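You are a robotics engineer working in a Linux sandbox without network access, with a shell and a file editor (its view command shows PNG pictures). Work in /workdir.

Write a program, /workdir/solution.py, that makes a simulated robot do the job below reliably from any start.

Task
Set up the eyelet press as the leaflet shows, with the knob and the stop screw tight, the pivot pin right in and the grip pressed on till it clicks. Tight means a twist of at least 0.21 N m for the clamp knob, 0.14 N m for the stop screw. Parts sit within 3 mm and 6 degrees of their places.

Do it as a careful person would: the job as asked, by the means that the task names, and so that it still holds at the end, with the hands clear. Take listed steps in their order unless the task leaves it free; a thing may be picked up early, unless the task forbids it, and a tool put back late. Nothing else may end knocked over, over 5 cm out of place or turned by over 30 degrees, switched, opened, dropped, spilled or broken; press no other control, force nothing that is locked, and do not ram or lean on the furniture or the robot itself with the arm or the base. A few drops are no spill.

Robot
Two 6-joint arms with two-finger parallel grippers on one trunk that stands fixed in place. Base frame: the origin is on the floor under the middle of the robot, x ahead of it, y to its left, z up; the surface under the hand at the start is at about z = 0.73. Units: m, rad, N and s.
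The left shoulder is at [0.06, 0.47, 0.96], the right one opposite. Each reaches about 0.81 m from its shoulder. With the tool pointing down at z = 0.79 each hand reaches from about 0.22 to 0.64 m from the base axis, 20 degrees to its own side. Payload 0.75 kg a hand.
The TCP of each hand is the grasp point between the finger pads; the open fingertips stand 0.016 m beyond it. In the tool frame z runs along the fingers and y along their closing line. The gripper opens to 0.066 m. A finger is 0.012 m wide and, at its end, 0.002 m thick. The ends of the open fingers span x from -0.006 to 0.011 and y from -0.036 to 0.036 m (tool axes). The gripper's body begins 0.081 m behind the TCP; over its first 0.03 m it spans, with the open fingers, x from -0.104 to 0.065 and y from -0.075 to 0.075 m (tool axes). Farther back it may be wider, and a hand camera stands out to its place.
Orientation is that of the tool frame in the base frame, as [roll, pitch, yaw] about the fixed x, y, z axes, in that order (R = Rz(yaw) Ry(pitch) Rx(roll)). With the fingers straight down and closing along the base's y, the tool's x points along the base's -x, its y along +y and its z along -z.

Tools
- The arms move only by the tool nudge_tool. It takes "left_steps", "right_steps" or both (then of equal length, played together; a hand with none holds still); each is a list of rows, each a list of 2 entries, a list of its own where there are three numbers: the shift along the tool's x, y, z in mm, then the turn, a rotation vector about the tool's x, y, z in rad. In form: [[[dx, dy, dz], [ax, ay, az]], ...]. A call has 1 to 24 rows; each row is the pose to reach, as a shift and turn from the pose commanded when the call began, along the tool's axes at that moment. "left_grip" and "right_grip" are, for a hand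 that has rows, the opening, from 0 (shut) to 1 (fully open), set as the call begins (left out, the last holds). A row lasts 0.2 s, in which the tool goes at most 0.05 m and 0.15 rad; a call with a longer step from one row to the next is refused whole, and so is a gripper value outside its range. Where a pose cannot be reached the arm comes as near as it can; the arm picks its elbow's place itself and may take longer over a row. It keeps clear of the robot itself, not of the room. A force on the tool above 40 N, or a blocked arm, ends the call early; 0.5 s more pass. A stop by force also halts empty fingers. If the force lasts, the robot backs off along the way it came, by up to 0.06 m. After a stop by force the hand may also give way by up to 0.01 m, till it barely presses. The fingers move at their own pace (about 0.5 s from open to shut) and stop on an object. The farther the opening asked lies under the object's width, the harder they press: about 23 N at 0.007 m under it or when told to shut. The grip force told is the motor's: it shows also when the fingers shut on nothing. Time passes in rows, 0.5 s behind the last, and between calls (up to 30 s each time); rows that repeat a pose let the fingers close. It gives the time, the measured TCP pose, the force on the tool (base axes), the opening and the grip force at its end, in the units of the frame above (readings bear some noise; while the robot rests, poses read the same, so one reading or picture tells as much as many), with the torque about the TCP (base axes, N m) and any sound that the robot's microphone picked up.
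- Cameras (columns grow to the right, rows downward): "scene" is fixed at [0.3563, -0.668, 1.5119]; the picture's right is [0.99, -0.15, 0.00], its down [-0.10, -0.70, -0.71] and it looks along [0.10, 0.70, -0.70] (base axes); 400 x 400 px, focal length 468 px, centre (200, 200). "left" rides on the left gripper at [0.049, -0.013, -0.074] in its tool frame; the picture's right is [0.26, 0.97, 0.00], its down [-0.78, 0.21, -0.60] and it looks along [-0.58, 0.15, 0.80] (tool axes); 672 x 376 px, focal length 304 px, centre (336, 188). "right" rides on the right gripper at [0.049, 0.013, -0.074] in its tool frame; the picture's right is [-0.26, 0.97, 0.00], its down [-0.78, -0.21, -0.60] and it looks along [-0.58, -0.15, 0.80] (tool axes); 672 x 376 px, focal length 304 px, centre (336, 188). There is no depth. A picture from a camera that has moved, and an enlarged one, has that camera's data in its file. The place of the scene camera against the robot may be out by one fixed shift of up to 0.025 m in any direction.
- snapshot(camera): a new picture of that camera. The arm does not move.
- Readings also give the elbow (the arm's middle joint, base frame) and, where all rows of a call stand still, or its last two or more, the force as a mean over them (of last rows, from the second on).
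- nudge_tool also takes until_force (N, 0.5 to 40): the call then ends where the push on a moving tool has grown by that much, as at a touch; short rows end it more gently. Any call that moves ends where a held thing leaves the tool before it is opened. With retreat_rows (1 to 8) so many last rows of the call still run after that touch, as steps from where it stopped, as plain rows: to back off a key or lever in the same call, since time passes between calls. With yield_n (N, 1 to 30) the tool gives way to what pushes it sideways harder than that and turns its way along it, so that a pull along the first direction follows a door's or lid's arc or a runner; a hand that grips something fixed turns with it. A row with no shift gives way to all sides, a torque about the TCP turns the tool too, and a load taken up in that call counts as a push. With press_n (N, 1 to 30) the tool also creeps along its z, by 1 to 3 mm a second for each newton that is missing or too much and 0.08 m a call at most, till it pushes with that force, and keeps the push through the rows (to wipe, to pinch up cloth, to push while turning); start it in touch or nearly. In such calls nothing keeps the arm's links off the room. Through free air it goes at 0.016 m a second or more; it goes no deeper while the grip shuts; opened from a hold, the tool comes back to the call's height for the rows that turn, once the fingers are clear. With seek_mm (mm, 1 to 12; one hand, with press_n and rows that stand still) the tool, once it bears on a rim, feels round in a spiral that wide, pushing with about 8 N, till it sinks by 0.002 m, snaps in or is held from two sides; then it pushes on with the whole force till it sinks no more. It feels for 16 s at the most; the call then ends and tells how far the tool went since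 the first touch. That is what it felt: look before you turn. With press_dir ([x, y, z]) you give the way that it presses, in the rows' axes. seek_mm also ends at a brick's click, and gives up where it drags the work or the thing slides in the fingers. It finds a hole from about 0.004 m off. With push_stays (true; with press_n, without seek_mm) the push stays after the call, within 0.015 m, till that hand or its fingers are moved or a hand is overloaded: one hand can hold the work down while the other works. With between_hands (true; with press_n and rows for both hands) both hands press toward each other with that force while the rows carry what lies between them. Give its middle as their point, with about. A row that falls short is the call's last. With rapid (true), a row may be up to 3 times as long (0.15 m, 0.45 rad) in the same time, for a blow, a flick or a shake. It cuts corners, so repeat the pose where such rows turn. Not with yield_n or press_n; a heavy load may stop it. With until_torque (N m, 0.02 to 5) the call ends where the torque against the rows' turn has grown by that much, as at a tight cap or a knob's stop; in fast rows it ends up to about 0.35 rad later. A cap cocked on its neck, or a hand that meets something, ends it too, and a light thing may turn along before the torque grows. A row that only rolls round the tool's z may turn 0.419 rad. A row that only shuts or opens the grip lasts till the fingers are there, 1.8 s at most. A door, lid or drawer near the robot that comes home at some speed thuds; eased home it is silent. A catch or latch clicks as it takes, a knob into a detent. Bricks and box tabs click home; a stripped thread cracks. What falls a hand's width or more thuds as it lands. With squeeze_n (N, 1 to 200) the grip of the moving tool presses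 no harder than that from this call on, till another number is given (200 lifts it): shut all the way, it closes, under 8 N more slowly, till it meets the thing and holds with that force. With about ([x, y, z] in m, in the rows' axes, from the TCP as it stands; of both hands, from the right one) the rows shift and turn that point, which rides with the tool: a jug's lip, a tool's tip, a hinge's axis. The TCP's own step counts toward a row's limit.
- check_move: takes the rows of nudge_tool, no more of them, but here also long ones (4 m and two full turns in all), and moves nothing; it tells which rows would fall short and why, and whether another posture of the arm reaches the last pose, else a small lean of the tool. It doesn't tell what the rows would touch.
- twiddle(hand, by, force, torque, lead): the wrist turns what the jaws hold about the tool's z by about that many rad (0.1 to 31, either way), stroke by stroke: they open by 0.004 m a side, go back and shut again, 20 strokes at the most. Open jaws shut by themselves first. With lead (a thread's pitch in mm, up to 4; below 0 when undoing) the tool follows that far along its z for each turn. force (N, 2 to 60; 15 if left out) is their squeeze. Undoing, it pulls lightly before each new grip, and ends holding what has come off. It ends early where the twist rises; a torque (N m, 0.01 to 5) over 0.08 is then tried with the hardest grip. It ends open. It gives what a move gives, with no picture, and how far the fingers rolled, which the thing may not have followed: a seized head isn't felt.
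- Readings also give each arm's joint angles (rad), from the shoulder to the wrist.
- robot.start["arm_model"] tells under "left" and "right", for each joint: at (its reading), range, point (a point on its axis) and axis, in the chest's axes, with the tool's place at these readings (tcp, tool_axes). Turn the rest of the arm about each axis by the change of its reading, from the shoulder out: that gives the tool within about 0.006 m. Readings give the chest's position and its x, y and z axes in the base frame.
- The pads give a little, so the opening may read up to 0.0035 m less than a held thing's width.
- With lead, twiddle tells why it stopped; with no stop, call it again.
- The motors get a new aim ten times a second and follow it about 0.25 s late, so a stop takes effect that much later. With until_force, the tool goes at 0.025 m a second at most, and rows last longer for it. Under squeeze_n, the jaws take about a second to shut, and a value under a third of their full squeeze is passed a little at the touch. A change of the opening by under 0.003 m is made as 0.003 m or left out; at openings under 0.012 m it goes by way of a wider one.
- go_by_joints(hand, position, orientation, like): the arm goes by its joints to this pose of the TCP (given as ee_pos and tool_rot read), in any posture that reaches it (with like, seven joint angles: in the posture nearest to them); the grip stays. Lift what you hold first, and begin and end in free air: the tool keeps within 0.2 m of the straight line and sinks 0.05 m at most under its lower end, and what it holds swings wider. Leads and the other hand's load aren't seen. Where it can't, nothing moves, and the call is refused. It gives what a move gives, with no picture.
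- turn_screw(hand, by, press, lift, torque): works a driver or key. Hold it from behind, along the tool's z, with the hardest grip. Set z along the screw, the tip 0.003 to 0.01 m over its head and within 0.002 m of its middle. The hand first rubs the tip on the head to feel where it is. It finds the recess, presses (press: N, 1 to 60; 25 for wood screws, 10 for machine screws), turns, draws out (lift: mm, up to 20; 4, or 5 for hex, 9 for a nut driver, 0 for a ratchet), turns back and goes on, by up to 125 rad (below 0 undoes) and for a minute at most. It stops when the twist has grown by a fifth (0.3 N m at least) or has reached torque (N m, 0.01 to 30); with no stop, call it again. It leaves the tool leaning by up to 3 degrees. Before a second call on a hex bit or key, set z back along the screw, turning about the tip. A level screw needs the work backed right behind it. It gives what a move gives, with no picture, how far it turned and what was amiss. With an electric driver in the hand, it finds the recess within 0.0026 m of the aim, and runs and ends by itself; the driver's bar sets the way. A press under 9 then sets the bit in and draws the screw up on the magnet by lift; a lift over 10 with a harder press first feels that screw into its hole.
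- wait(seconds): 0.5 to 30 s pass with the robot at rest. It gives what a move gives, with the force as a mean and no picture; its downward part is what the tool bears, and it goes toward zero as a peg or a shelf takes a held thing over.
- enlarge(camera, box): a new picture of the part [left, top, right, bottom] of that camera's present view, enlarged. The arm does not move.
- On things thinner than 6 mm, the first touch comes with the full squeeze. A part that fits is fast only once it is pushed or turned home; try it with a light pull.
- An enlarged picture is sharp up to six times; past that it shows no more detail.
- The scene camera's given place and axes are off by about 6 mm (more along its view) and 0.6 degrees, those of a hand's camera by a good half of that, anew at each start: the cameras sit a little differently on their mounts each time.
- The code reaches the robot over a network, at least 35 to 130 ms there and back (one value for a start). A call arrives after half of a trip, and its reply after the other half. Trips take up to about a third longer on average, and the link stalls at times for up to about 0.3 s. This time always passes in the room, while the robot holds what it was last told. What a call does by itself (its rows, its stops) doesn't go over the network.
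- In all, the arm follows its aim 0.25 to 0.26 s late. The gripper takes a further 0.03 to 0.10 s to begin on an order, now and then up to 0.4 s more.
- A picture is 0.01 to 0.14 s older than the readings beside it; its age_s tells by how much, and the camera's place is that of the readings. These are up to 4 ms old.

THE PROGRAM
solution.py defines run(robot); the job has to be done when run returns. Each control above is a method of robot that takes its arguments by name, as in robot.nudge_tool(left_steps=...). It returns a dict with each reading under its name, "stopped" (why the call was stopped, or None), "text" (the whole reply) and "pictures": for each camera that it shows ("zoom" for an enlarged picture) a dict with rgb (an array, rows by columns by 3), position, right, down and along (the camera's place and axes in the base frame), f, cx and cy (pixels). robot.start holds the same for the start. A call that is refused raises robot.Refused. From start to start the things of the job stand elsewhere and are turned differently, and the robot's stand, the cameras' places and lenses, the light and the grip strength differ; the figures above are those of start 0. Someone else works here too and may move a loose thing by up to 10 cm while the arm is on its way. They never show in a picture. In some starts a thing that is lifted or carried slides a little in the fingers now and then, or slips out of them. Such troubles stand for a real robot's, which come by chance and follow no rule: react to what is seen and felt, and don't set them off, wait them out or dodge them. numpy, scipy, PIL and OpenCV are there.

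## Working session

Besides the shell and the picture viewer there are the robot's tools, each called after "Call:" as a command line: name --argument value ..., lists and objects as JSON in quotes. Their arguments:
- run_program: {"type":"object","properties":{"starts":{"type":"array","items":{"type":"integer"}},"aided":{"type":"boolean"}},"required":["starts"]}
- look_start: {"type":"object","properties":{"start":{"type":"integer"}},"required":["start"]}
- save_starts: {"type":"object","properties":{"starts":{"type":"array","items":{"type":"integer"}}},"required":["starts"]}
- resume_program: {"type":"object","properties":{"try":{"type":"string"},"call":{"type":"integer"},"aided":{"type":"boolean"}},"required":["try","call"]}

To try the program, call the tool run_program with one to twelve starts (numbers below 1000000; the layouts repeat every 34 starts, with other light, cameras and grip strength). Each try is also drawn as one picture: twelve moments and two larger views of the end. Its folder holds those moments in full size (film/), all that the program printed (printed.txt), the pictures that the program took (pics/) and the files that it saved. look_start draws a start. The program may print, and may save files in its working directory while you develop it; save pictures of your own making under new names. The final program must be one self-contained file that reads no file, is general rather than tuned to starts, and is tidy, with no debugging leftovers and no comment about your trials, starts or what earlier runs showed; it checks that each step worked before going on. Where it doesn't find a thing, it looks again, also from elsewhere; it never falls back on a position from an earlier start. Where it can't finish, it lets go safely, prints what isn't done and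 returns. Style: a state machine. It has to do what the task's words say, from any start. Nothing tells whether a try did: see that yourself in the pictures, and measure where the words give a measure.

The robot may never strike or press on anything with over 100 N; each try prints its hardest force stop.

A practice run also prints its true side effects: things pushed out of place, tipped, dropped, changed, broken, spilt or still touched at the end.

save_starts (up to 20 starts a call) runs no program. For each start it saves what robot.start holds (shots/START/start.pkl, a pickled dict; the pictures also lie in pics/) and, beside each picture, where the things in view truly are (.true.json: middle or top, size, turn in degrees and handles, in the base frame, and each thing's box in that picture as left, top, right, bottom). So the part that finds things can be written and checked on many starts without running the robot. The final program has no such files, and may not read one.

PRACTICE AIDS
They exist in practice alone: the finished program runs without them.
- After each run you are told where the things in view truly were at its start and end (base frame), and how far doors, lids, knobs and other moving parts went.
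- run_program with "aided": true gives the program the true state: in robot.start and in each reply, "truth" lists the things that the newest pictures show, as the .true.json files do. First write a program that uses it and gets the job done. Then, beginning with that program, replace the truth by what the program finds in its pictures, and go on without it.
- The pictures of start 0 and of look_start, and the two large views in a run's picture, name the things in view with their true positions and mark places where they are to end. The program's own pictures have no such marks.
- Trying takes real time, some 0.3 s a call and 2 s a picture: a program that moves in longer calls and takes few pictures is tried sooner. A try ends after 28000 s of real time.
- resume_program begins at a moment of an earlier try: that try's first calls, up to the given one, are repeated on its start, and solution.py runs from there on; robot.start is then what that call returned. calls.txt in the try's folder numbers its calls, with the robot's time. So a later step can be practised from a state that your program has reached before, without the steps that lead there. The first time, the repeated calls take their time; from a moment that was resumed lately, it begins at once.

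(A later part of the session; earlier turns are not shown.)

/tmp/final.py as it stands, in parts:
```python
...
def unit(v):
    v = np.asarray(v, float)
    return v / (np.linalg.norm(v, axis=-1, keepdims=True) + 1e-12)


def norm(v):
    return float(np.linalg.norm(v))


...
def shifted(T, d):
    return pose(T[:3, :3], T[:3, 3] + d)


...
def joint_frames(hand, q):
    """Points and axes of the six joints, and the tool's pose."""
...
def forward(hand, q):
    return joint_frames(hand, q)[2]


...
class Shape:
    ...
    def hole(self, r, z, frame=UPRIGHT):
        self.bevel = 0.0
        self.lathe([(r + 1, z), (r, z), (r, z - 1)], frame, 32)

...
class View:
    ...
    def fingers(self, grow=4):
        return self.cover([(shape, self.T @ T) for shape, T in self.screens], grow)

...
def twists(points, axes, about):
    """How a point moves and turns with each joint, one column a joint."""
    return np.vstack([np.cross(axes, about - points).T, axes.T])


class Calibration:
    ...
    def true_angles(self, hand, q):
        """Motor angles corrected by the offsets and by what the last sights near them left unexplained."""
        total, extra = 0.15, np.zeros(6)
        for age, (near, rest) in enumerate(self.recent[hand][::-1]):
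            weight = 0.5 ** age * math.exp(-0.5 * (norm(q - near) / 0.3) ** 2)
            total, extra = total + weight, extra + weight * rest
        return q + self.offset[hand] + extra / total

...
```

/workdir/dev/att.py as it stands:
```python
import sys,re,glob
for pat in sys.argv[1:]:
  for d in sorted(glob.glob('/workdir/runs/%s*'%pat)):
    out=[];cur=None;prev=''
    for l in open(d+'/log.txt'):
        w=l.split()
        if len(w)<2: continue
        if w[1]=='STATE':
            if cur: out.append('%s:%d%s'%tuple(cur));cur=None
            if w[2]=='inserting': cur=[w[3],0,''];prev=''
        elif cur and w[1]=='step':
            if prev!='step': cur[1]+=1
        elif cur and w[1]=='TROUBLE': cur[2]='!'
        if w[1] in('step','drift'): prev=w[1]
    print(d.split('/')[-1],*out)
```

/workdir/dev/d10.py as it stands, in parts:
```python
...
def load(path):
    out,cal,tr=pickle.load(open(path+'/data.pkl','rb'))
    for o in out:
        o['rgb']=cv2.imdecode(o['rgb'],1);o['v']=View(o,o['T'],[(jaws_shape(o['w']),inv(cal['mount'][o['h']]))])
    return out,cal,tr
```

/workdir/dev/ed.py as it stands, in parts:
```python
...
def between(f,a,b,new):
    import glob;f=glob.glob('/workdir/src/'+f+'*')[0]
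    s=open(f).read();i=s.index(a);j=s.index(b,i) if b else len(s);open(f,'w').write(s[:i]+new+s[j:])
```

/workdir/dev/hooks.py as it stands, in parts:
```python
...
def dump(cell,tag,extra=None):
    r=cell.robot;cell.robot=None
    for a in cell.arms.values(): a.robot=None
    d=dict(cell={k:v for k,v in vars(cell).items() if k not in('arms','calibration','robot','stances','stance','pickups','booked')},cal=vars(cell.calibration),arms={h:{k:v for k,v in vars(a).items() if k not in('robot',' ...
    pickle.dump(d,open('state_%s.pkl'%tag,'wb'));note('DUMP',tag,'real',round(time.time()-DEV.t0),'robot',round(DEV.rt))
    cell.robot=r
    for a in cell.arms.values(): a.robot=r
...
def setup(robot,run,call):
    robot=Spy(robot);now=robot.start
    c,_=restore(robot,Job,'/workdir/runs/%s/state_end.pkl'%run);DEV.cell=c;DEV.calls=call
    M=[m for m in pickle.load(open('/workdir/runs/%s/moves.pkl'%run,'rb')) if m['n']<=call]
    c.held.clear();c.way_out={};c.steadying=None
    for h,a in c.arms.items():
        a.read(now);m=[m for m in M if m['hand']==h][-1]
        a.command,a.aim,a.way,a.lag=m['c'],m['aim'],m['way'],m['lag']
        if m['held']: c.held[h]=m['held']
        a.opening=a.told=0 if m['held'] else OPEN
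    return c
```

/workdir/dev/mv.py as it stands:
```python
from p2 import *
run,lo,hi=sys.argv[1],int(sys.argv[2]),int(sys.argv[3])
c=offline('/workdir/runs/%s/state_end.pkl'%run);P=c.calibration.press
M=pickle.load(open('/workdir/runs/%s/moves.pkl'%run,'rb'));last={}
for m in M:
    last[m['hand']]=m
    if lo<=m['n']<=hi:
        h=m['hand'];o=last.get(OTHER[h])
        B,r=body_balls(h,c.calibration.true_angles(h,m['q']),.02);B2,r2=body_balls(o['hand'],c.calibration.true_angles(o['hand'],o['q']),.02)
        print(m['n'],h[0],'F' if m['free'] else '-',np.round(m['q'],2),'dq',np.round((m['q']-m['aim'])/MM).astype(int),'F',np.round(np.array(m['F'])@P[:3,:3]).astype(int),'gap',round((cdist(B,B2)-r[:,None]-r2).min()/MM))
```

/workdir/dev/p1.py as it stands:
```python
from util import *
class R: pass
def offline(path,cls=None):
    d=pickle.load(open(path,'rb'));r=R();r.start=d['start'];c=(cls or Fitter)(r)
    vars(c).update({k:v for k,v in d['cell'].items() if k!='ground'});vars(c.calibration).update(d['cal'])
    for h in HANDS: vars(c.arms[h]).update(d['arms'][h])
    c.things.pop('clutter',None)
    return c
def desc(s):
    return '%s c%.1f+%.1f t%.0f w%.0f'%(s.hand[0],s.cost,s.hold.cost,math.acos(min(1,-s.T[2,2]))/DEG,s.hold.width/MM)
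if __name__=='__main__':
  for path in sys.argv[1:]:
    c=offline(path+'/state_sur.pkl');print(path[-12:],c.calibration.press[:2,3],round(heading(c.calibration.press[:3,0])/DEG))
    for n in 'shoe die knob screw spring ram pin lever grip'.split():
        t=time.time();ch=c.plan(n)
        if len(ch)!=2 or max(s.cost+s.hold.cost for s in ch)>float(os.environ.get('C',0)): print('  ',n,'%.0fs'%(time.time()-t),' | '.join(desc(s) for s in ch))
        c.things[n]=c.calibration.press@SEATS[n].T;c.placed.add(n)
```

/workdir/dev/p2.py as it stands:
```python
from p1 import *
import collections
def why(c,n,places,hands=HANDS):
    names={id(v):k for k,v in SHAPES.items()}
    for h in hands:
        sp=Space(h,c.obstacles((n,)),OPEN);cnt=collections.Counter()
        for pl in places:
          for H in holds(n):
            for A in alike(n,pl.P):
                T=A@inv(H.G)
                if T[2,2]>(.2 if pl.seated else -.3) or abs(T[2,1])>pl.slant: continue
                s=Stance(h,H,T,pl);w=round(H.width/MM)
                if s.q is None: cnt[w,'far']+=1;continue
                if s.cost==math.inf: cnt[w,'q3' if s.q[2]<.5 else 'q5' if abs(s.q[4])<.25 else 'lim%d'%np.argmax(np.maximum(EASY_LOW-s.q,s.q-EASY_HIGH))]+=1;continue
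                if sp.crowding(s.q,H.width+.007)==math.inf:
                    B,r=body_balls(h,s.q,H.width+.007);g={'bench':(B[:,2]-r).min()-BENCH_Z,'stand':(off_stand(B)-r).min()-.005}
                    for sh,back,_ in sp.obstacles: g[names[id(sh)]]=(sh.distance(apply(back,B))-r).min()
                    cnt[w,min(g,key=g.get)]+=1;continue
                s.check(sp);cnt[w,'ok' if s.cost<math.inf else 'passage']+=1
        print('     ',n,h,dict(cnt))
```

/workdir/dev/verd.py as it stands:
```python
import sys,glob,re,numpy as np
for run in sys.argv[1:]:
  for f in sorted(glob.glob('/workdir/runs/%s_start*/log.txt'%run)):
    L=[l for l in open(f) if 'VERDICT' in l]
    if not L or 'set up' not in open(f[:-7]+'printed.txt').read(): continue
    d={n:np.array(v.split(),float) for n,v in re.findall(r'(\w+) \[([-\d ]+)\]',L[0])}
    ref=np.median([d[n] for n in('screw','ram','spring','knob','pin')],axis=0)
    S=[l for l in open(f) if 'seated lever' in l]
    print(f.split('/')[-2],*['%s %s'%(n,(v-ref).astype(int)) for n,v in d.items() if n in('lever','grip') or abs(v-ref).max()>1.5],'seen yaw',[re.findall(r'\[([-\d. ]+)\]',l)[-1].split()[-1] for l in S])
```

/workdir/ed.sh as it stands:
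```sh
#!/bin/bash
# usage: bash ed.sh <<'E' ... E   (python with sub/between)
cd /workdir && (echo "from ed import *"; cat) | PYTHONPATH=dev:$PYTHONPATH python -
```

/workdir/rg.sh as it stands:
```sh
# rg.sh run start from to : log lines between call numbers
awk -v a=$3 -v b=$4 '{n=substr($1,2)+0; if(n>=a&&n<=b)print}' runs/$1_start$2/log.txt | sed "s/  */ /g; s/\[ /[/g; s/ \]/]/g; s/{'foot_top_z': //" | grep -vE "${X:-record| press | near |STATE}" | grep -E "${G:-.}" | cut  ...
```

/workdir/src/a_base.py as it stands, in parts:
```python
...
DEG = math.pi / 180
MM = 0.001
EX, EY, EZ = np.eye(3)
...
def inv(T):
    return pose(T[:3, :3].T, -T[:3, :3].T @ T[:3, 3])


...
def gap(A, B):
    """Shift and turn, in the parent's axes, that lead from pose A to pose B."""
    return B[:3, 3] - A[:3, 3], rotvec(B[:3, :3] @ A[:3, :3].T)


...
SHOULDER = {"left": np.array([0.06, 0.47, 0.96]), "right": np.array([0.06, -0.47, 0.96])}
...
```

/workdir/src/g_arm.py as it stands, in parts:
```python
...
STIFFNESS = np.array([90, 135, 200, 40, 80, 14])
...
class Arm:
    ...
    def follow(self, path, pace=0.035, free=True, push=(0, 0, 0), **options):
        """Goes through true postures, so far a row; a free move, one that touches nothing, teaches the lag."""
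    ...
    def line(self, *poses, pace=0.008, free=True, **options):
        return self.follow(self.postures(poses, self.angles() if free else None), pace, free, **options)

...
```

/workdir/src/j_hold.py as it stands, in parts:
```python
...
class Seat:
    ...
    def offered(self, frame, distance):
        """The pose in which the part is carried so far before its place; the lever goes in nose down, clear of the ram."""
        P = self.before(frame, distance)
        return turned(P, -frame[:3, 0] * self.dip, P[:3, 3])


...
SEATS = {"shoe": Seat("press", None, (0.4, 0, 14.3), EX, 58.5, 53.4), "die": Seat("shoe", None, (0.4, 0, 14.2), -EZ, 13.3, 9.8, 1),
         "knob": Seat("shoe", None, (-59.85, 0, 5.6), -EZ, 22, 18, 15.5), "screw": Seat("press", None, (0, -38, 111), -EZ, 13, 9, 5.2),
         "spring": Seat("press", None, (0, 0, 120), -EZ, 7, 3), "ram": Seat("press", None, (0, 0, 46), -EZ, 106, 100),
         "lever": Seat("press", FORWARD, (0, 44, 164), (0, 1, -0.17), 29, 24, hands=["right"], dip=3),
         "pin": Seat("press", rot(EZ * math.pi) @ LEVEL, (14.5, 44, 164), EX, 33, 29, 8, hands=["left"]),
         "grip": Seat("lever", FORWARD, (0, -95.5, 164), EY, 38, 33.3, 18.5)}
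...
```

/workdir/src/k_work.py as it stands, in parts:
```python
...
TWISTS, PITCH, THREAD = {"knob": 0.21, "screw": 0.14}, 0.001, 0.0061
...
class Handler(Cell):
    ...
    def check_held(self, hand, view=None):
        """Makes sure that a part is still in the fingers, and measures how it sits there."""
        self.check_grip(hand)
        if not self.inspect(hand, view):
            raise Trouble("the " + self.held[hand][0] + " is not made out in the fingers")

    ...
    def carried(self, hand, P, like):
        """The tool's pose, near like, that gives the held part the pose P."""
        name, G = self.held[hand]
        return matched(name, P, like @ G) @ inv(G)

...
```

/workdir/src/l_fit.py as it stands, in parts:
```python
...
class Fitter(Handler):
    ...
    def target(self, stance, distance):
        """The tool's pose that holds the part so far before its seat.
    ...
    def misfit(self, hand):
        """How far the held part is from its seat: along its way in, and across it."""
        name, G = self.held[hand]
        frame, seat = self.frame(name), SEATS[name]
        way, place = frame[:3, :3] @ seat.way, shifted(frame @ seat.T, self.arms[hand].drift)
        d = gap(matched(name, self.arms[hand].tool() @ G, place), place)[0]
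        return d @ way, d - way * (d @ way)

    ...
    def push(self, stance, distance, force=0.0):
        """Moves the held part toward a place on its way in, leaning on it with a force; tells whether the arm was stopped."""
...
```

```bash
cd /workdir; python dev/verd.py 049 | cut -c1-140; python dev/att.py 049; grep -H " straighten " runs/049_start*/log.txt | sed 's/  */ /g; s/runs.049_//; s/.log.txt//' ; grep -H "force on the tool passed" runs/049_start*/log.txt | grep STOPPED | cut -c1-85 | sed 's/runs.049_//; s/.log.txt//; s/STOPPED nudge_tool stopped in//'
```

```text
049_start34 lever [-1 -1  0] grip [-1 -1 -2] seen yaw ['0.01', '-1.86', '-2.07', '1.97']
049_start35 lever [0 0 0] grip [ 1  0 -2] seen yaw ['-1.41', '0.79', '-2.08', '-2.1', '2.03']
049_start38 lever [0 0 0] grip [ 0  1 -1] seen yaw ['-0.64', '-1.97', '0.08', '-2.04']
049_start41 lever [ 0 -1  0] grip [ 0  0 -2] seen yaw ['1.57', '0.36', '0.22', '0.16']
049_start43 lever [ 1 -2  0] grip [ 2 -1 -2] seen yaw ['-0.87', '0.17', '1.81', '-0.55', '1.85']
049_start46 lever [-1 -1  0] grip [-2  0 -1] seen yaw ['-0.52', '2.29', '0.2', '-1.23']
049_start48 lever [-1 -1  0] grip [ 0  0 -1] seen yaw ['-0.37', '-1.99', '-2.1', '-0.17']
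049_start49 lever [ 0 -1  0] grip [-1 -1 -2] seen yaw ['1.62', '1.46', '0.04', '-2.05', '-0.18']
049_start51 lever [ 0 -1  0] grip [-1 -1 -1] seen yaw ['2.06', '-1.61', '-1.61', '0.57', '0.66', '-0.22']
049_start52 lever [-1 -1  0] grip [-2  0 -2] seen yaw ['-2.51', '0.28', '0.11', '-2.1', '1.89']
049_start53 lever [ 1 -1  0] grip [ 1  0 -1] seen yaw ['0.34', '0.24', '2.17', '0.11']
049_start73 lever [ 0 -1  0] grip [-1 -1 -1] seen yaw ['0.39', '-0.85', '-0.34', '1.11', '1.7']
049_start34 shoe:1 die:7 knob:1 screw:2 spring:1 ram:1 lever:2 pin:1 grip:1
049_start35 shoe:1 die:3 knob:1 screw:1 spring:1 ram:1 lever:1 pin:1 grip:1
049_start38 shoe:1 die:1 knob:1 screw:1 spring:2 ram:1 lever:3! lever:10 pin:2 grip:1
049_start41 shoe:0! shoe:1 die:2 knob:1 screw:1 spring:1 ram:1 lever:4 pin:1 grip:2
049_start43 shoe:1 die:1 knob:1 screw:3! spring:2 ram:1 lever:2 pin:1 grip:1
049_start46 shoe:1 die:3 knob:1 screw:2 spring:1 ram:1 lever:6 pin:1 grip:1
049_start48 shoe:1 die:1 knob:1 screw:1 spring:1 ram:2 lever:1 pin:1 grip:1
049_start49 shoe:1 die:1 knob:1 screw:1 spring:1 ram:1 lever:1! lever:2 pin:1 grip:1
049_start51 shoe:1 die:1 knob:1 screw:2 spring:1 ram:1 lever:1 pin:1 grip:1
049_start52 shoe:1 die:1 knob:1 screw:1 spring:1 ram:1 lever:1 pin:1 grip:2
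049_start53 shoe:1 die:2 knob:1 screw:1 spring:1 ram:1 lever:1 pin:1 grip:1
049_start73 shoe:1 die:3 knob:1 screw:1 spring:1 ram:2 lever:2 pin:1 grip:1
start35:[697] straighten [-2.11 -0. 0. ] [0.02 0.51 0.09] 1.22e-16
start43:[907] straighten [1.41 0. 0. ] [-0.01 -0.4 0.54] 1.22e-16
start49:[695] straighten [ 1.48 -0. 0. ] [-0.86 1.05 -2.35] 0
start51:[648] straighten [-1.46 -0. 0. ] [-0.78 -1.84 -0.67] 1.22e-16
start51:[664] straighten [-2. -0. 0.] [-0.45 0.01 -0.04] 1.22e-16
start52:[706] straighten [ 5.16 -0. 0. ] [-0.34 -0.97 -0.76] 1.22e-16
start73:[888] straighten [ 8.58 -0. 0. ] [-0.46 0.23 -0.73] -0.5
start35:[308]  row 21 (left hand): the 
start35:[682]  row 4 (right hand): the 
start43:[473]  row 4 (left hand): the f
start43:[479]  row 11 (left hand): the 
start43:[483]  row 12 (left hand): the 
start43:[487]  row 10 (left hand): the 
start46:[158]  row 3 (left hand): the f
start52:[328]  row 20 (left hand): the 
start52:[332]  row 20 (left hand): the 
start52:[336]  row 19 (left hand): the 
start52:[340]  row 22 (left hand): the 
start52:[344]  row 20 (left hand): the 
```

```bash
cd /workdir; X="record| press | near |choosing" W=105 bash rg.sh 049 43 425 500
```

```text
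[429] inspect screw 0.72 204 [-0.07 -0.11 0.13] [0.13 0.17 0.26] 20.5
[431] inspect screw 0.714 205 [0.01 0.03 -0.04] [-0.04 -0.08 -0.08] 20.5
[431] drift [-0.17 0.14 0.05] off [-0.56 -0.16 0.]
[435] step 4.5 0 5.98 [-0.17 -1.47 0.]
[436] step 3.2 0 5.9 [0.11 -2.06 0.]
[438] step 4.3 0 5.77 [0.03 -2.06 0.]
[439] step 9.37 0 10.2 [-0.59 -0.62 0.]
[440] inspect screw 0.698 207 [0.17 -0.03 -0.37] [-0.03 0.16 -0.05] 20.5
[442] inspect screw 0.708 205 [0.1 0.08 -0.17] [-0.06 -0.01 -0.11] 20.5
[442] drift [-0.39 0.37 -0.15] off [-0.5 -3.76 0.]
[445] gauge tilt 0.786 0.782 113 3.64
[446] inspect screw 0.715 206 [-0.57 -0.03 -0.77] [0.07 -3.59 -0.05] 20.5
[446] drift [0.53 -0.6 -2.52] off [-1.59 -2.72 0.]
[450] step 4.5 0 9.11 [0.53 -2.38 0.]
[451] step 4.5 4 9.03 [0.63 -2.59 0.]
[453] inspect screw 0.708 207 [-0.31 0.04 0.65] [-0.05 -0.19 -0.1] 20.5
[453] drift [-0.27 0.29 0.02] off [1.98 -4.87 0.]
[455] gauge tilt 0.709 0.675 94 3.3
[456] inspect screw 0.706 204 [-0.68 -0.02 -0.43] [0.12 -3.29 0.06] 20.5
[456] drift [1.32 -0.85 -2.87] off [0.49 -3.7 0.]
[460] step 4.5 0 8.16 [-1.25 -0.36 0.]
[461] step 4.5 4 5.59 [-0.26 -0.13 0.]
[462] step 3.2 0 5.53 [-0.41 -0.23 0.]
[464] step 4.3 0 5.56 [-0.33 -0.31 0.]
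[465] step 9.16 0 5.6 [-0.59 0.17 0.]
[466] inspect screw 0.756 199 [1.14 -0.27 -2.09] [0.25 -3.61 0.3] 20.5
[468] inspect screw 0.756 193 [0.08 -0.03 0.09] [-0. 0.75 0.05] 20.5
[468] drift [-0.23 -0.04 0.03] off [-0.92 0.93 0.]
[470] gauge tilt 0.748 0.706 100 5.12
[471] inspect screw 0.757 194 [-0.93 0.16 -0.67] [-0.29 -5.71 -0.86] 20.5
[471] drift [0.09 -0.47 -1.02] off [-1.54 1.07 0.]
[473] STOPPED nudge_tool stopped in row 4 (left hand): the force on the tool passed its limit at 40 N (th
[475] TROUBLE the left arm was stopped: the force on the tool passed its limit at 40 N (the readings are 
[475] STATE recovering screw
[477] STATE unloading screw
[479] STOPPED nudge_tool stopped in row 11 (left hand): the force on the tool passed its limit at 40 N (t
[481] TROUBLE the left arm was stopped: the force on the tool passed its limit at 40 N (the readings are 
[481] STATE recovering screw
[482] STATE unloading screw
[483] STOPPED nudge_tool stopped in row 12 (left hand): the force on the tool passed its limit at 40 N (t
[485] TROUBLE the left arm was stopped: the force on the tool passed its limit at 40 N (the readings are 
[485] STATE recovering screw
[486] STATE unloading screw
[487] STOPPED nudge_tool stopped in row 10 (left hand): the force on the tool passed its limit at 40 N (t
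[489] TROUBLE the left arm was stopped: the force on the tool passed its limit at 40 N (the readings are 
[489] STATE recovering screw
[490] STATE unloading screw
[491] STOPPED nudge_tool stopped in row 9 (left hand): the held thing left the tool; the commanded pose i
[493] TROUBLE the left arm was stopped: the held thing left the tool 
[493] STATE recovering screw
[494] STATE checking screw
[498] seated screw 0.718 342 [0.38 -0.64 5.18] [-1.39 -0.47 0.] 0.898
[498] TRUE screw [1.09 -34.11 133.86] yaw 158.0 tilt 0 
[498] STATE tightening screw
```

```bash
cd /workdir; bash ed.sh <<'E'
sub('l_','''        self.push(after, height + 0.0036)
        self.check_held(hand)
        if not THREAD - 0.0025 < self.misfit(hand)[0] < height + 0.0014:
            return None
''','''        self.push(after, height + 0.0036)
        felt = self.misfit(hand)[0]
        self.check_held(hand)
        seen = self.misfit(hand)[0]
        if seen < THREAD - 0.0025 or min(felt, seen) > height + 0.0014:
            return None
''')
sub('l_','abs(angle) > 3 * DEG','abs(angle) > 8 * DEG')
sub('l_','''            if self.steadying and along < seat.rim - 0.005:''','''            if name in TWISTS and self.misfit(hand)[0] < THREAD + 0.0025:
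                self.push(stance, along)
                return stance
            if self.steadying and along < seat.rim - 0.005:''')
sub('l_','''"""Lines a held part up by sight and moves it in, anew whenever it meets the rim; gives the stance in which it ends."""''','''"""Lines a held part up by sight and moves it in, anew whenever it meets the rim; gives the stance in which it ends.

        A screw that does not come out for a new attempt has caught its thread.
        """''')
E
X=" press | near |choosing" W=125 bash rg.sh 049 46 112 175
```

```text
[114] step 48.9 0 50.2 [-0. -0.4 -0.43]
[115] step 40.4 0 41.2 [-0. -0.22 0.09]
[116] step 31.9 0 32.3 [-0. -0.03 0.05]
[117] step 23.5 0 24.9 [-0. -0.1 0.16]
[118] step 15 0 15.2 [-0. 0.14 -0.01]
[119] step 6.48 0 8.23 [-0. -0.09 -0.18]
[120] step -2 0 -1.17 [0. -0.2 0.]
[120] STATE releasing shoe
[121] step 0 3 -1.2 [0. 0.05 1.12]
[124] STATE checking shoe
[128] seated shoe 0.858 659 [0.04 -0.25 -0.3] [0.01 0.01 -0.] 0.873
[128] TRUE shoe [-41.75 -6.27 18.75] yaw -79 tilt 0 
[128] STATE fetching die
[128] PLAN die l c1.8+1.9 t50 | l c1.2+1.9 t50 | r c1.0+2.0 t55 | r c7.1+2.0 t55
[132] MOVED die by [-78.07 17.48 -1.] tilt 0 90 since 131
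[133] try die 0.453 362 0.994 False False False [678.3 45.3 742.4] 0.111
[133] TROUBLE the die is not where it was 
[133] STATE recovering die
[133] STATE checking shoe
[137] seated shoe 0.893 468 [0.25 -0.25 0.02] [0.02 0.02 -0.] 0.617
[137] TRUE shoe [-41.73 -6.23 18.73] yaw -79 tilt 0 
[137] STATE searching die
[139] try die 0.168 252 0.917 False False False [630.14 72.33 740.38] -0.4
[142] try die 0.734 323 0.971 False False False [562.23 43.16 740.6] -0.462
[145] try die 0.644 309 0.997 False False False [562.37 41.66 742.36] 1.34
[145] record die 0.644 [562.87 41.3 741.08] [1. -0.03 0.] -1.36
[145] STATE fetching die
[145] PLAN die 
[145] TROUBLE there is no way to handle the die 
[145] STATE recovering die
[145] STATE checking shoe
[149] seated shoe 0.869 604 [0.06 -0.24 -0.05] [-0.01 0.06 0.] 0.733
[149] TRUE shoe [-41.55 -6.38 18.69] yaw -79 tilt 0 
[149] STATE fetching die
[149] PLAN die 
[149] TROUBLE there is no way to handle the die 
[149] STATE recovering die
[149] STATE checking shoe
[152] seated shoe 0.888 436 [0.18 -0.08 -0.02] [0.01 0.02 -0.] 0.585
[152] TRUE shoe [-41.55 -6.33 18.69] yaw -79 tilt 0 
[152] STATE fetching die
[152] PLAN die l c10.8+4.9 t50 | l c4.3+4.9 t40 | r c2.2+2.0 t45 | r c4.9+2.0 t55
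[156] record die 0.667 [562.07 41.29 741.14] [1. -0.03 0.] -0.479
[158] STOPPED nudge_tool stopped in row 3 (left hand): the force on the tool passed its limit at 40 N (the readings are from 
[160] TROUBLE the left arm was stopped: the force on the tool passed its limit at 40 N (the readings are from after the stop)
[160] STATE recovering die
[161] STATE checking shoe
[165] seated shoe 0.892 527 [0.17 -0.34 -0.24] [0.11 0.08 -0.] 0.701
[165] TRUE shoe [-41.55 -6.2 18.65] yaw -79 tilt 0 
[165] STATE fetching die
[165] PLAN die l c5.8+6.1 t40 | l c0.8+6.1 t30 | r c1.9+2.0 t45 | r c4.7+2.0 t55
[168] record die 0.687 [562.15 41.23 741.16] [1. -0.03 0.] -0.685
[170] record die 0.666 [562.09 41.29 741.14] [1. -0.03 0.] -0.518
[173] at part [0.08 0.35 0.29]
[174] gripped die 20.5 28.8
```

```bash
cd /workdir; grep -n "TROUBLE" runs/049_start{38,49}/log.txt | cut -c1-90; n=$(grep -m1 "inserting lever" runs/049_start38/log.txt | tr -d '[]' | cut -d' ' -f1); G="step|drift|cradle|PLAN|TROUBLE" W=75 bash rg.sh 049 38 $((n-12)) $((n+175)) | grep -v pin
```

```text
runs/049_start38/log.txt:293:[478] TROUBLE the spring is not where it was 
runs/049_start38/log.txt:450:[660] TROUBLE the right arm cannot follow a line 
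runs/049_start38/log.txt:630:[821] TROUBLE the right arm was stopped: it ended far from it
runs/049_start49/log.txt:386:[562] TROUBLE the right arm cannot follow a line 
[617] PLAN lever r c0.6+0.0 t24
[625] drift [0.24 0.04 0.19] off [-1.17 -0.53 -3.09]
[629] drift [0.41 0.08 0.64] off [-1.35 -0.59 -3.47]
[633] step 19.5 0 23.1 [3.05 0.44 2.56]
[635] drift [0.15 0.13 0.31] off [3.13 0.5 2.92]
[637] drift [0.29 0.2 0.64] off [2.98 0.43 2.55]
[641] step 19.5 0 23.9 [2.19 0.26 1.52]
[643] drift [0.24 0.01 0.2] off [2.57 0.23 1.32]
[645] drift [0.45 0.04 0.74] off [2.37 0.14 0.84]
[649] step 19.5 0 20.1 [-0.44 -0.45 -2.67]
[650] step 12.3 0 11.6 [-0.22 -0.44 -2.59]
[651] step 5.17 0 5.77 [0.28 -0.44 -2.58]
[652] step -2 0 -0.712 [0.6 -0.14 -0.82]
[653] cradle [0.49 0.12 -1.01]
[655] cradle [-0.85 0.9 2.35]
[657] cradle [-0.09 0.45 1.38]
[660] cradle [2.44 -1.17 0.96]
[660] TROUBLE the right arm cannot follow a line 
[675] PLAN lever r c2.4+1.5 t30 | r c0.2+1.5 t27
[687] PLAN lever r c0.3+0.0 t27
[694] drift [0.43 0.01 0.08] off [0.43 0.77 4.51]
[698] drift [0.59 0.05 0.52] off [0.27 0.74 4.34]
[702] step 19.5 0 23.3 [1.83 -0.18 -1.06]
[704] drift [0.34 0.03 0.14] off [3.6 -0.11 -0.63]
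[706] drift [0.51 0.02 0.49] off [3.43 -0.17 -1.]
[710] step 19.5 0 23.3 [2.15 -0.37 -2.17]
[712] drift [0.18 0.01 0.07] off [2.63 -0.42 -2.47]
[714] drift [0.36 0.09 0.44] off [2.45 -0.48 -2.84]
[716] step 19.5 0 23.4 [2.09 -0.32 -1.88]
[718] drift [0.18 -0.02 0.05] off [2.2 -0.39 -2.3]
[720] drift [0.4 0.16 0.5] off [1.98 -0.47 -2.75]
[724] step 19.5 0 23.3 [1.77 -0.05 -0.31]
[726] drift [0.23 -0.01 0.04] off [2.07 -0. -0.01]
[728] drift [0.41 0.07 0.45] off [1.89 -0.07 -0.43]
[730] step 19.5 0 23.3 [2.57 -0.22 -1.32]
[732] drift [0.33 0.04 0.2] off [2.89 -0.21 -1.25]
[734] drift [0.51 0.1 0.56] off [2.71 -0.28 -1.62]
[736] step 19.5 0 23.2 [1.29 -0.21 -1.24]
[738] drift [0.34 0.05 0.23] off [1.98 -0.24 -1.41]
[740] drift [0.52 0.1 0.63] off [1.81 -0.3 -1.78]
[742] step 19.5 0 23.4 [1.54 -0.26 -1.53]
[744] drift [0.19 0.03 0.14] off [1.63 -0.17 -0.99]
[746] drift [0.34 0.02 0.47] off [1.48 -0.23 -1.34]
[750] step 19.5 0 23.5 [1.61 -0.15 -0.89]
[752] drift [0.18 0.03 0.17] off [3.05 -0.32 -1.88]
[754] drift [0.38 0.14 0.55] off [2.84 -0.38 -2.24]
[756] step 19.5 0 23 [2.71 -0.09 -0.52]
[758] drift [0.28 0.05 0.2] off [3.56 0.1 0.57]
[760] drift [0.44 0.01 0.58] off [3.41 0.03 0.18]
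[763] step 19.5 0 20.8 [-0.25 -0.1 -0.6]
[764] step 12.3 0 13.1 [-0.26 -0.2 -1.19]
[765] step 5.17 0 6.21 [0.49 -0.11 -0.63]
[766] step -2 0 -1.25 [0.9 0.04 0.23]
[767] cradle [0.79 0.77 0.73]
[769] cradle [0.75 -0.49 1.14]
[771] cradle [0.38 -0.27 1.4]
[773] cradle [0.71 -0.28 1.26]
[775] cradle [-0.15 -0.31 1.08]
[781] drift [-0.21 0.39 -0.36] off [-0. -0.41 0.15]
[785] step 24.5 0 26.7 [-0. -0.99 -0.75]
[786] step 18.3 0 19.6 [-0. -0.55 -0.76]
[787] step 12.2 0 17.6 [-0. -1.65 -2.16]
[788] step 12.2 4 16.9 [-0. -1.82 -2.12]
[789] step 12.2 7 16.7 [-0. -1.78 -2.05]
[791] cradle [-0.61 -0.82 2.79]
```

```bash
cd /workdir/dev; cat > ins.py <<'E'
from p2 import *
import glob,re
name=sys.argv[1];rows=[]
for d in sorted(sum((glob.glob('/workdir/runs/%s_start*'%r) for r in sys.argv[2:]),[])):
    if not os.path.exists(d+'/moves.pkl'): continue
    M={m['n']:m for m in pickle.load(open(d+'/moves.pkl','rb'))};c=offline(d+'/state_end.pkl');P=c.calibration.press
    on=False;fresh=False;s=SEATS[name]
    for l in open(d+'/log.txt'):
        if 'STATE' in l: on='inserting '+name in l
        if on and ' drift ' in l: fresh=True;dr=np.array(re.findall(r'\[([-\d. ]+)\]',l)[1].split(),float)
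        if on and fresh and ' step ' in l:
            fresh=False;n=int(l[1:l.index(']')]);w=l.split();off=np.array(re.findall(r'\[([-\d. ]+)\]',l)[1].split(),float)
            if n not in M: continue
            m=M[n];h=m['hand'];tip=lambda q:(inv(P)@forward(h,c.calibration.true_angles(h,q))@m['held'][1])[:3,3]/MM
            mv=tip(m['q'])-tip(m['q0']);mv-=s.way*(mv@s.way)
            T=forward(h,m['q']);out=P[:3,:3].T@unit((T[:3,3]-SHOULDER[h])*(1,1,0))
            pts,ax,T=joint_frames(h,m['q']);J=twists(pts,ax,(T@m['held'][1])[:3,3])[:3];C=P[:3,:3].T@(J/STIFFNESS)@J.T@P[:3,:3]
            sk=-C@s.way/(s.way@C@s.way);sk-=s.way*(sk@s.way)
            rows.append((d[-11:],n,float(w[4])<float(w[2])+2.8,off-mv,off,dr,sk,math.acos(-T[2,2])/DEG,m['q'][2],out))
pickle.dump(rows,open('/tmp/ins.pkl','wb'))
if not os.environ.get('Q'):
  for r in sorted(rows,key=lambda r:r[3][0]): print(r[0][-4:],'ok ' if r[2] else 'BLK',*['%.1f'%v for v in (r[3][0],r[4][0],r[5][0],r[6][0],r[3][2])],'t%.0f'%r[7],end=' | ')
E
python ins.py lever 048 049
```

```text
rt51 ok  -1.4 -0.5 0.3 1.0 -1.0 t24 | rt42 ok  -1.1 -0.9 0.4 0.8 -1.4 t22 | rt41 BLK -1.1 2.0 0.2 0.5 -1.9 t4 | rt50 ok  -1.0 -0.5 0.2 1.1 -1.4 t28 | rt43 ok  -0.9 -0.3 0.1 0.8 0.5 t7 | rt73 ok  -0.7 -0.6 -0.3 0.2 0.3 t90 | rt42 BLK -0.7 1.2 0.5 0.8 -2.4 t20 | rt36 BLK -0.7 1.8 -0.2 0.6 0.5 t91 | rt13 ok  -0.5 -0.2 -0.1 1.1 -3.7 t46 | rt46 ok  -0.5 1.2 0.6 0.4 0.1 t20 | rt39 ok  -0.5 -0.4 -0.1 0.3 -2.0 t90 | rt73 BLK -0.5 1.6 -1.3 0.2 -1.0 t90 | rt34 ok  -0.5 -0.4 -0.2 0.5 0.5 t88 | rt46 ok  -0.4 -0.7 0.9 0.4 0.9 t17 | rt34 BLK -0.4 2.9 -1.0 0.5 -0.5 t88 | rt41 BLK -0.4 1.8 0.2 0.5 0.1 t3 | rt43 ok  -0.4 -0.2 -0.1 0.8 0.6 t6 | rt41 BLK -0.4 1.0 0.3 0.5 -0.5 t4 | rt52 ok  -0.4 -0.3 0.1 1.0 2.2 t25 | rt42 ok  -0.3 -0.3 0.1 0.8 -1.1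 t21 | rt38 BLK -0.3 2.6 0.4 1.2 0.8 t28 | rt46 ok  -0.3 -0.6 0.1 0.4 0.4 t16 | rt36 ok  -0.3 0.3 0.2 0.6 0.3 t91 | rt49 ok  -0.1 -0.8 -0.6 1.1 1.0 t45 | rt13 BLK -0.1 2.1 0.8 1.1 -4.7 t46 | rt13 BLK -0.1 2.5 1.0 1.1 -3.7 t45 | rt38 BLK -0.1 1.8 0.6 1.2 -0.4 t28 | rt41 ok  -0.0 -0.5 0.4 0.6 -0.1 t4 | rt35 ok  -0.0 -0.1 0.1 0.9 -0.3 t91 | rt38 BLK -0.0 1.5 0.5 1.2 0.1 t28 | rt38 BLK -0.0 1.8 0.4 1.2 0.3 t28 | rt46 ok  0.0 -0.1 0.9 0.4 -0.4 t19 | art7 ok  0.0 0.4 -0.1 0.6 0.6 t9 | rt44 ok  0.1 -0.3 0.2 0.5 0.1 t91 | rt38 ok  0.1 -0.2 0.4 1.2 -0.1 t28 | rt49 BLK 0.1 2.7 -0.1 1.1 0.7 t46 | rt49 ok  0.1 -0.8 1.5 1.1 0.0 t46 | rt39 ok  0.1 -0.7 -0.4 0.3 0.2 t89 | rt53 ok  0.1 -0.7 0.2 0.4 -0.5 t14 | rt46 ok  0.1 -0.8 -0.3 0.4 0.1 t19 | rt38 ok  0.2 -0.4 0.5 1.2 3.9 t26 | rt38 BLK 0.2 1.6 0.3 1.2 1.0 t28 | rt38 BLK 0.2 2.7 0.4 1.2 -0.4 t28 | rt38 BLK 0.3 2.1 0.4 1.2 -0.6 t28 | rt38 BLK 0.3 1.3 0.5 1.2 -0.1 t28 | rt42 ok  0.4 0.1 0.4 0.8 0.1 t21 | rt48 ok  0.4 0.5 -0.1 0.8 2.2 t3 | art7 BLK 0.4 -1.1 -0.0 0.6 -0.5 t9 | rt38 BLK 0.4 3.0 0.4 1.2 -1.6 t28 | rt38 BLK 0.5 2.1 0.5 1.2 -0.5 t28 | rt46 ok  0.6 -0.5 0.9 0.4 -0.2 t22 | art7 BLK 0.9 2.1 0.5 0.6 2.5 t10 | rt38 BLK 1.0 2.2 0.3 1.2 2.5 t28 | rt37 ok  1.2 -0.5 -0.2 1.0 -2.1 t18 | 
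```

```bash
cd /workdir/dev; cat > ins2.py <<'E'
import pickle,numpy as np,sys
np.set_printoptions(precision=1,suppress=True,linewidth=200)
R=pickle.load(open('/tmp/ins.pkl','rb'));u=lambda v:v/np.linalg.norm(v)
ok=np.array([r[2] for r in R]);pre=np.array([(r[3]+r[5])@u(r[6]) for r in R]);pre0=np.array([r[3]@u(r[6]) for r in R]);post=np.array([r[4]@u(r[6]) for r in R])
print(sys.argv[1],len(R),'ok',ok.sum(),'skid',np.mean([r[6] for r in R],0),'|%.1f|'%np.mean([np.linalg.norm(r[6]) for r in R]),'blocked post',np.sort(post[~ok]))
for tag,p in(('pre+drift',pre),('pre',pre0)): print('   ',tag,[('%.1f'%a,'%d/%d'%(ok[(p>=a)&(p<b)].sum(),((p>=a)&(p<b)).sum())) for a,b in zip((-9,-1.8,-1.2,-.6,0,.6),(-1.8,-1.2,-.6,0,.6,9))])
E
for n in shoe die screw knob spring ram lever pin grip; do Q=1 python ins.py $n 048 049; python ins2.py $n; done
```

```text
shoe 26 ok 18 skid [-0.   0.1 -0.5] |0.7| blocked post [0.7 0.8 1.  1.  1.2 1.4 1.7 2.1]
    pre+drift [('-9.0', '0/0'), ('-1.8', '0/0'), ('-1.2', '2/2'), ('-0.6', '11/15'), ('0.0', '3/6'), ('0.6', '2/3')]
    pre [('-9.0', '0/0'), ('-1.8', '0/0'), ('-1.2', '1/1'), ('-0.6', '12/16'), ('0.0', '3/6'), ('0.6', '2/3')]
die 39 ok 17 skid [0.3 0.  0. ] |0.4| blocked post [-0.4 -0.1 -0.1  0.1  0.1  0.2  0.2  0.5  0.8  0.8  0.9  1.   1.1  1.1  1.2  1.3  1.3  1.3  1.3  1.5  1.6  2.6]
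    pre+drift [('-9.0', '2/5'), ('-1.8', '6/10'), ('-1.2', '6/14'), ('-0.6', '1/6'), ('0.0', '2/4'), ('0.6', '0/0')]
    pre [('-9.0', '0/1'), ('-1.8', '3/8'), ('-1.2', '7/16'), ('-0.6', '7/13'), ('0.0', '0/1'), ('0.6', '0/0')]
screw 25 ok 13 skid [ 0.2 -0.1  0. ] |0.3| blocked post [-0.6 -0.5 -0.4 -0.4 -0.3 -0.3  0.1  0.3  0.5  0.7  0.9  2.3]
    pre+drift [('-9.0', '0/0'), ('-1.8', '3/4'), ('-1.2', '6/10'), ('-0.6', '3/7'), ('0.0', '1/3'), ('0.6', '0/1')]
    pre [('-9.0', '0/0'), ('-1.8', '3/3'), ('-1.2', '6/13'), ('-0.6', '1/4'), ('0.0', '3/5'), ('0.6', '0/0')]
knob 20 ok 17 skid [ 0.3 -0.3  0. ] |0.5| blocked post [0.8 0.9 0.9]
    pre+drift [('-9.0', '3/3'), ('-1.8', '1/1'), ('-1.2', '6/8'), ('-0.6', '5/6'), ('0.0', '2/2'), ('0.6', '0/0')]
    pre [('-9.0', '2/2'), ('-1.8', '5/5'), ('-1.2', '4/5'), ('-0.6', '4/6'), ('0.0', '2/2'), ('0.6', '0/0')]
spring 23 ok 19 skid [0.2 0.  0. ] |0.3| blocked post [-1.4 -0.9  0.2  1. ]
    pre+drift [('-9.0', '2/3'), ('-1.8', '3/5'), ('-1.2', '7/7'), ('-0.6', '6/6'), ('0.0', '1/2'), ('0.6', '0/0')]
    pre [('-9.0', '2/2'), ('-1.8', '2/4'), ('-1.2', '8/9'), ('-0.6', '5/5'), ('0.0', '2/3'), ('0.6', '0/0')]
ram 22 ok 22 skid [0.2 0.  0. ] |0.4| blocked post []
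    pre+drift [('-9.0', '4/4'), ('-1.8', '5/5'), ('-1.2', '10/10'), ('-0.6', '3/3'), ('0.0', '0/0'), ('0.6', '0/0')]
    pre [('-9.0', '2/2'), ('-1.8', '3/3'), ('-1.2', '10/10'), ('-0.6', '5/5'), ('0.0', '2/2'), ('0.6', '0/0')]
lever 54 ok 31 skid [ 0.8 -0.  -0.2] |0.8| blocked post [-1.   1.4  1.5  1.6  1.6  1.7  1.7  1.8  1.8  1.9  1.9  2.   2.   2.   2.1  2.2  2.3  2.4  2.5  2.7  2.8  2.8  3.1]
    pre+drift [('-9.0', '0/0'), ('-1.8', '2/3'), ('-1.2', '10/13'), ('-0.6', '8/10'), ('0.0', '9/19'), ('0.6', '2/9')]
    pre [('-9.0', '0/0'), ('-1.8', '0/0'), ('-1.2', '7/8'), ('-0.6', '11/21'), ('0.0', '11/19'), ('0.6', '2/6')]
pin 35 ok 15 skid [-0.  -0.4 -0.2] |0.5| blocked post [-0.5  1.1  1.2  1.3  1.4  1.9  2.1  2.2  2.3  2.4  2.4  2.5  2.6  2.8  2.9  3.4  3.5  3.7  3.9  4.2]
    pre+drift [('-9.0', '0/0'), ('-1.8', '0/0'), ('-1.2', '2/3'), ('-0.6', '4/10'), ('0.0', '8/12'), ('0.6', '1/10')]
    pre [('-9.0', '0/0'), ('-1.8', '0/0'), ('-1.2', '2/2'), ('-0.6', '4/10'), ('0.0', '7/11'), ('0.6', '2/12')]
grip 36 ok 18 skid [ 0.4 -0.  -0.1] |0.4| blocked post [0.3 0.6 0.7 0.7 0.8 0.9 1.  1.2 1.3 1.4 1.7 1.7 1.9 2.4 2.6 3.1 3.4 3.6]
    pre+drift [('-9.0', '2/2'), ('-1.8', '1/1'), ('-1.2', '0/1'), ('-0.6', '3/6'), ('0.0', '5/6'), ('0.6', '7/20')]
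    pre [('-9.0', '0/0'), ('-1.8', '0/0'), ('-1.2', '1/3'), ('-0.6', '10/17'), ('0.0', '7/14'), ('0.6', '0/2')]
```

```bash
cd /workdir; grep -n "def press_shape" -A50 src/c_models.py | grep -n -i -E "rail|lip" ; grep -n "def twists" -A4 src/*.py
```

```text
20:26-    rail = [(inner, top), (outer, top), (outer, high), (V(16.50), high), (inner, V(18.49))]
21:27-    s.prism(rail, near, far, ALONG_X)
22:28-    s.prism([(-y, z) for y, z in rail[::-1]], near, far, ALONG_X)
src/f_calib.py:5:def twists(points, axes, about):
src/f_calib.py-6-    """How a point moves and turns with each joint, one column a joint."""
src/f_calib.py-7-    return np.vstack([np.cross(axes, about - points).T, axes.T])
src/f_calib.py-8-
src/f_calib.py-9-
```

```bash
cd /workdir/dev; python mv.py 049_start38 649 660 | sed 's/  */ /g'; cd ..; G="inspect|cradle" W=90 bash rg.sh 049 38 649 660; G="inspect|cradle|step|PLAN" W=90 bash rg.sh 049 49 535 562; cd dev; python mv.py 049_start49 555 562 | sed 's/  */ /g';  python mv.py 049_start38 812 823 | sed 's/  */ /g'; cd ..;  W=90 X=xxx bash rg.sh 049 38 812 822
```

```text
649 r - [ 0.7 0.8 0.87 0.31 1.13 -0.79] dq [ 0 0 7 -1 -2 6] F [-10 -12 -3] gap 37
650 r - [ 0.71 0.83 0.81 0.31 1.15 -0.78] dq [ 1 8 -9 0 7 5] F [ -9 -11 -2] gap 33
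651 r - [ 0.72 0.86 0.76 0.3 1.17 -0.76] dq [-1 3 -1 -1 4 4] F [-6 -7 -1] gap 31
652 r - [ 0.73 0.89 0.71 0.29 1.19 -0.74] dq [-1 -2 4 -1 2 6] F [ -9 -13 -1] gap 29
654 r - [ 0.73 0.89 0.7 0.29 1.19 -0.75] dq [ 2 6 -12 -5 8 3] F [15 18 -3] gap 28
656 r - [ 0.73 0.91 0.67 0.28 1.22 -0.74] dq [ 0 1 6 4 -5 -4] F [-15 -20 -5] gap 28
659 r - [ 0.74 1.01 0.45 0.22 1.38 -0.68] dq [ -2 9 -18 -2 10 6] F [-14 -18 -4] gap 28
[653] inspect lever 0.905 216 [-0.06 0. -0.14] [0.1 0.08 0.18] 12
[653] cradle [0.49 0.12 -1.01]
[655] inspect lever 0.898 220 [-0.5 0.15 -0.44] [-0.17 -1.6 -0.33] 12
[655] cradle [-0.85 0.9 2.35]
[657] inspect lever 0.871 238 [-0.09 -0.05 1.23] [0.08 -3.89 0.21] 12
[657] cradle [-0.09 0.45 1.38]
[660] inspect lever 0.866 269 [-0.21 -0.01 0.15] [0. -1.69 0.02] 12
[660] cradle [2.44 -1.17 0.96]
[538] inspect lever 0.763 360 [0.28 0.18 -0.15] [-0.15 0.72 0.13] 12
[540] inspect lever 0.793 362 [0.06 0.01 -0.05] [0. 0.02 -0.] 12
[548] step 19.5 0 20 [-0.78 -0.05 -0.3]
[549] step 12.3 0 12.6 [-0.3 0.11 0.65]
[550] step 5.17 0 4.72 [-0.95 0.04 0.25]
[551] step -2 0 -0.955 [-0.86 0.21 1.25]
[552] inspect lever 0.756 355 [0.2 0.05 -0.22] [0.02 -0.16 -0.01] 12
[552] cradle [-0.65 0.48 0.86]
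[554] inspect lever 0.769 360 [-0.23 -0.02 0.39] [-0.14 1.61 0.11] 12
[554] cradle [-0.57 -0.04 2.71]
[556] inspect lever 0.762 362 [-0.09 -0.03 0.25] [-0.06 1.34 0.05] 12
[556] cradle [0.27 0.91 3.94]
[558] inspect lever 0.757 365 [-0.03 0.02 0.14] [0.08 0.98 -0.08] 12
[558] cradle [-0.05 0.45 3.4]
[560] inspect lever 0.769 363 [0.43 0.08 -0.55] [0.09 -1.05 -0.08] 12
[560] cradle [-0.3 -0.7 1.24]
[562] inspect lever 0.762 364 [-0.36 -0.06 0.88] [-0.24 3.55 0.21] 12
[562] cradle [0.19 0.26 4.62]
555 r - [0.88 1.05 0.54 0.68 1.16 2.11] dq [ 1 3 -16 -5 8 9] F [-4 -5 1] gap 75
557 r - [0.88 1.06 0.51 0.66 1.17 2.13] dq [ 0 -8 9 5 -7 -7] F [-7 -6 1] gap 74
559 r - [0.89 1.07 0.47 0.62 1.21 2.16] dq [ 1 -7 1 -3 2 2] F [-21 -16 -3] gap 72
561 r - [0.88 1.05 0.53 0.66 1.17 2.13] dq [ 0 -7 6 1 -1 -4] F [11 10 -6] gap 75
812 l F [ 0.44 0.75 0.85 0.63 1.61 -0.22] dq [ 0 5 -5 4 4 2] F [-22 5 -4] gap 70
816 l F [-0.5 -0.5 1.99 -0.02 1.61 0.06] dq [-2 -4 -6 -1 8 -2] F [8 4 6] gap 513
819 r - [ 0.7 0.78 0.72 0.25 1.33 -0.72] dq [ 1 -10 14 1 -6 -4] F [ 9 12 -2] gap 529
822 r F [ 0.7 0.68 0.73 0.12 1.3 -2.53] dq [ 1 -16 22 1 -11 3] F [ 6 6 -1] gap 563
[814] press left 0.681 638 [-0.14 0.61 -0.01]
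[814] seated pin 0.717 321 [-0.32 -0.12 -0.21] [-0.09 -0.61 0.05] 0.5
[814] TRUE pin [-6.68 49.97 163.65] yaw -98 tilt 90 
[814] STATE releasing lever
[818] MOVED lever by [0.15 -0.99 -4.] tilt 87 91 since 817
[819] STATE choosing lever
[819] STATE checking lever
[821] TRUE lever [2.62 -33.56 163.65] yaw 78 tilt 91 
[821] TROUBLE the right arm was stopped: it ended far from its aim 
[821] STATE recovering lever
[821] STATE choosing lever
[821] STATE checking lever
```

```bash
cd /workdir; G="stroke" W=80 bash rg.sh 049 52 316 350; G="stroke" W=80 bash rg.sh 049 35 300 320; cd dev; python mv.py 049_start52 324 333 | sed 's/  */ /g'
```

```text
[317] stroke 0.683 26 26 26.4 0.187 0.16 [2.8, -7.7, -1.7]
[321] stroke 0.413 26 26 26.4 0.124 0.11 [-0.2, -4.0, 0.6]
[325] stroke 0.142 26 26 26.4 0.533 0.51 [4.5, -9.0, -4.7]
[330] stroke 0 16 26 23.9 0.0811 0.1 [3.6, -3.1, -6.0]
[334] stroke 0 16 26 23.9 0.196 0.21 [2.0, -2.0, -4.5]
[338] stroke 0 15 26 24.5 0.296 0.36 [3.0, -9.8, 0.2]
[342] stroke 0 17 26 24.2 0.209 0.24 [2.8, -5.6, -4.3]
[346] stroke 0 16 26 24.5 0.374 0.45 [3.3, -11.5, 0.8]
[301] stroke 0.558 28 28 26.4 0.0428 0.03 [9.2, -12.1, -8.1]
[305] stroke 0.267 28 28 26.4 0.395 0.39 [3.7, -9.8, -5.0]
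[310] stroke 0 17 28 23.8 0.223 0.38 [7.4, -13.0, -2.3]
[313] stroke 0 28 28 26.3 0.413 0.41 [6.0, -10.0, -6.8]
325 l - [ 1. 0.65 1.72 -0.54 0.28 -2.23] dq [ 0 2 -3 6 4 17] F [ 5 -9 -5] gap 531
327 l F [ 1.1 1.16 0.67 -0.42 1.57 -0.89] dq [ 0 1 -2 1 3 -2] F [-3 6 3] gap 435
330 l - [ 1.09 0.76 1.49 -0.71 0.69 -1.49] dq [0 0 0 0 0 0] F [ 4 -3 -6] gap 493
331 l F [ 1.1 1.16 0.67 -0.42 1.57 -0.89] dq [ 2 2 -2 -3 5 1] F [-11 22 5] gap 435
```

```bash
cd /workdir; bash ed.sh <<'E'
sub('m_','''        arm.follow(path[1:], pace=1, free=False, push=-EZ, squeeze_n=squeeze)
''','''        stopped = arm.follow(path[1:], pace=1, free=False, push=-EZ, squeeze_n=squeeze)
''')
sub('m_','''NOTCH / 360, twist
''','''NOTCH / 360, math.inf if stopped else twist
''')
sub('m_','''                felt += twist - np.median(loose) > TWISTS[name]
''','''                felt += twist - np.median(loose) > TWISTS[name]
            if twist == math.inf and height < 0.3 * PITCH:
                break
''')
between('l_','    def target(self','    def misfit','''    def target(self, stance, distance):
        """The tool's pose that holds the part so far before its seat.

        A part that meets a rim skids the way that the arm gives, so it is aimed a little to the other side of its hole.
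        """
        name = self.held[stance.hand][0]
        seat, frame = SEATS[name], self.frame(name)
        P = seat.offered(frame, distance)
        skid = skid_way(stance.hand, stance.q, P[:3, 3], frame[:3, :3] @ seat.way) * 0.0008 * (distance > seat.rim - 0.0046)
        return shifted(self.carried(stance.hand, P, stance.T), self.arms[stance.hand].drift - skid)

''')
sub('g_','''class Arm:
''','''def skid_way(hand, q, point, way):
    """The direction in which a point of the tool strays when it is held up on its way; shorter where it hardly strays."""
    moves = twists(*joint_frames(hand, q)[:2], point)[:3]
    give = moves / STIFFNESS @ moves.T @ way
    stray = way - give / (give @ way)
    return stray / max(norm(stray), 0.15)


class Arm:
''')
sub('l_','''        hand, arm, lead = stance.hand, self.arms[stance.hand], np.zeros(3)
        way = self.calibration.press[:3, :3] @ SEATS["lever"].way
''','''        hand, arm, lead, before = stance.hand, self.arms[stance.hand], np.zeros(3), self.held[stance.hand][1]
        way = self.calibration.press[:3, :3] @ SEATS["lever"].way
''')
sub('l_','''            if max(left @ way - depth / 2, abs(left[2])) < 0.0007 + 0.0001 * attempt:
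                return stance
''','''            bears = attempt > 1 and norm(gap(before, self.held[hand][1])[1]) > 2.5 * DEG
            if bears or max(left @ way - depth / 2, abs(left[2])) < 0.0007 + 0.0002 * attempt:
                return stance
''')
sub('l_','''            arm.line(shifted(self.target(stance, 0), lead + self.calibration.press[:3, 1] * depth), free=False, pace=0.004)
''','''            with contextlib.suppress(Trouble):
                arm.line(shifted(self.target(stance, 0), lead + self.calibration.press[:3, 1] * depth), free=False, pace=0.004)
''')
sub('l_','''there its eye lines up with their holes."""''','''there its eye lines up with their holes.

        The nose bears on the floor at the latest when the lever swings between the fingers.
        """''')
E
grep -n "stance.q\|after.q" src/*.py; cd dev; cat > ins3.py <<'E'
import pickle,numpy as np
R=pickle.load(open('/tmp/ins.pkl','rb'));print(sorted(set((int(np.degrees(np.arccos(r[6]@r[9]/np.linalg.norm(r[6])))),round(np.linalg.norm(r[6]),1)) for r in R)))
E
for n in die screw; do Q=1 python ins.py $n 048 049; python ins3.py; done
```

```text
src/l_fit.py:26:        skid = skid_way(stance.hand, stance.q, P[:3, 3], frame[:3, :3] @ seat.way) * 0.0008 * (distance > seat.rim - 0.0046)
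[(0, np.float64(0.4)), (0, np.float64(0.5)), (1, np.float64(0.4)), (1, np.float64(0.5)), (2, np.float64(0.4)), (2, np.float64(0.5)), (2, np.float64(0.6)), (3, np.float64(0.4)), (4, np.float64(0.5)), (5, np.float64(0.5)), (6, np.float64(0.5)), (8, np.float64(0.5)), (14, np.float64(0.4)), (15, np.float64(0.4))]
[(1, np.float64(0.3)), (2, np.float64(0.3)), (2, np.float64(0.4)), (3, np.float64(0.3)), (4, np.float64(0.3)), (5, np.float64(0.3)), (6, np.float64(0.2)), (6, np.float64(0.3)), (7, np.float64(0.4)), (10, np.float64(0.3)), (14, np.float64(0.3)), (18, np.float64(0.4)), (20, np.float64(0.4))]
```

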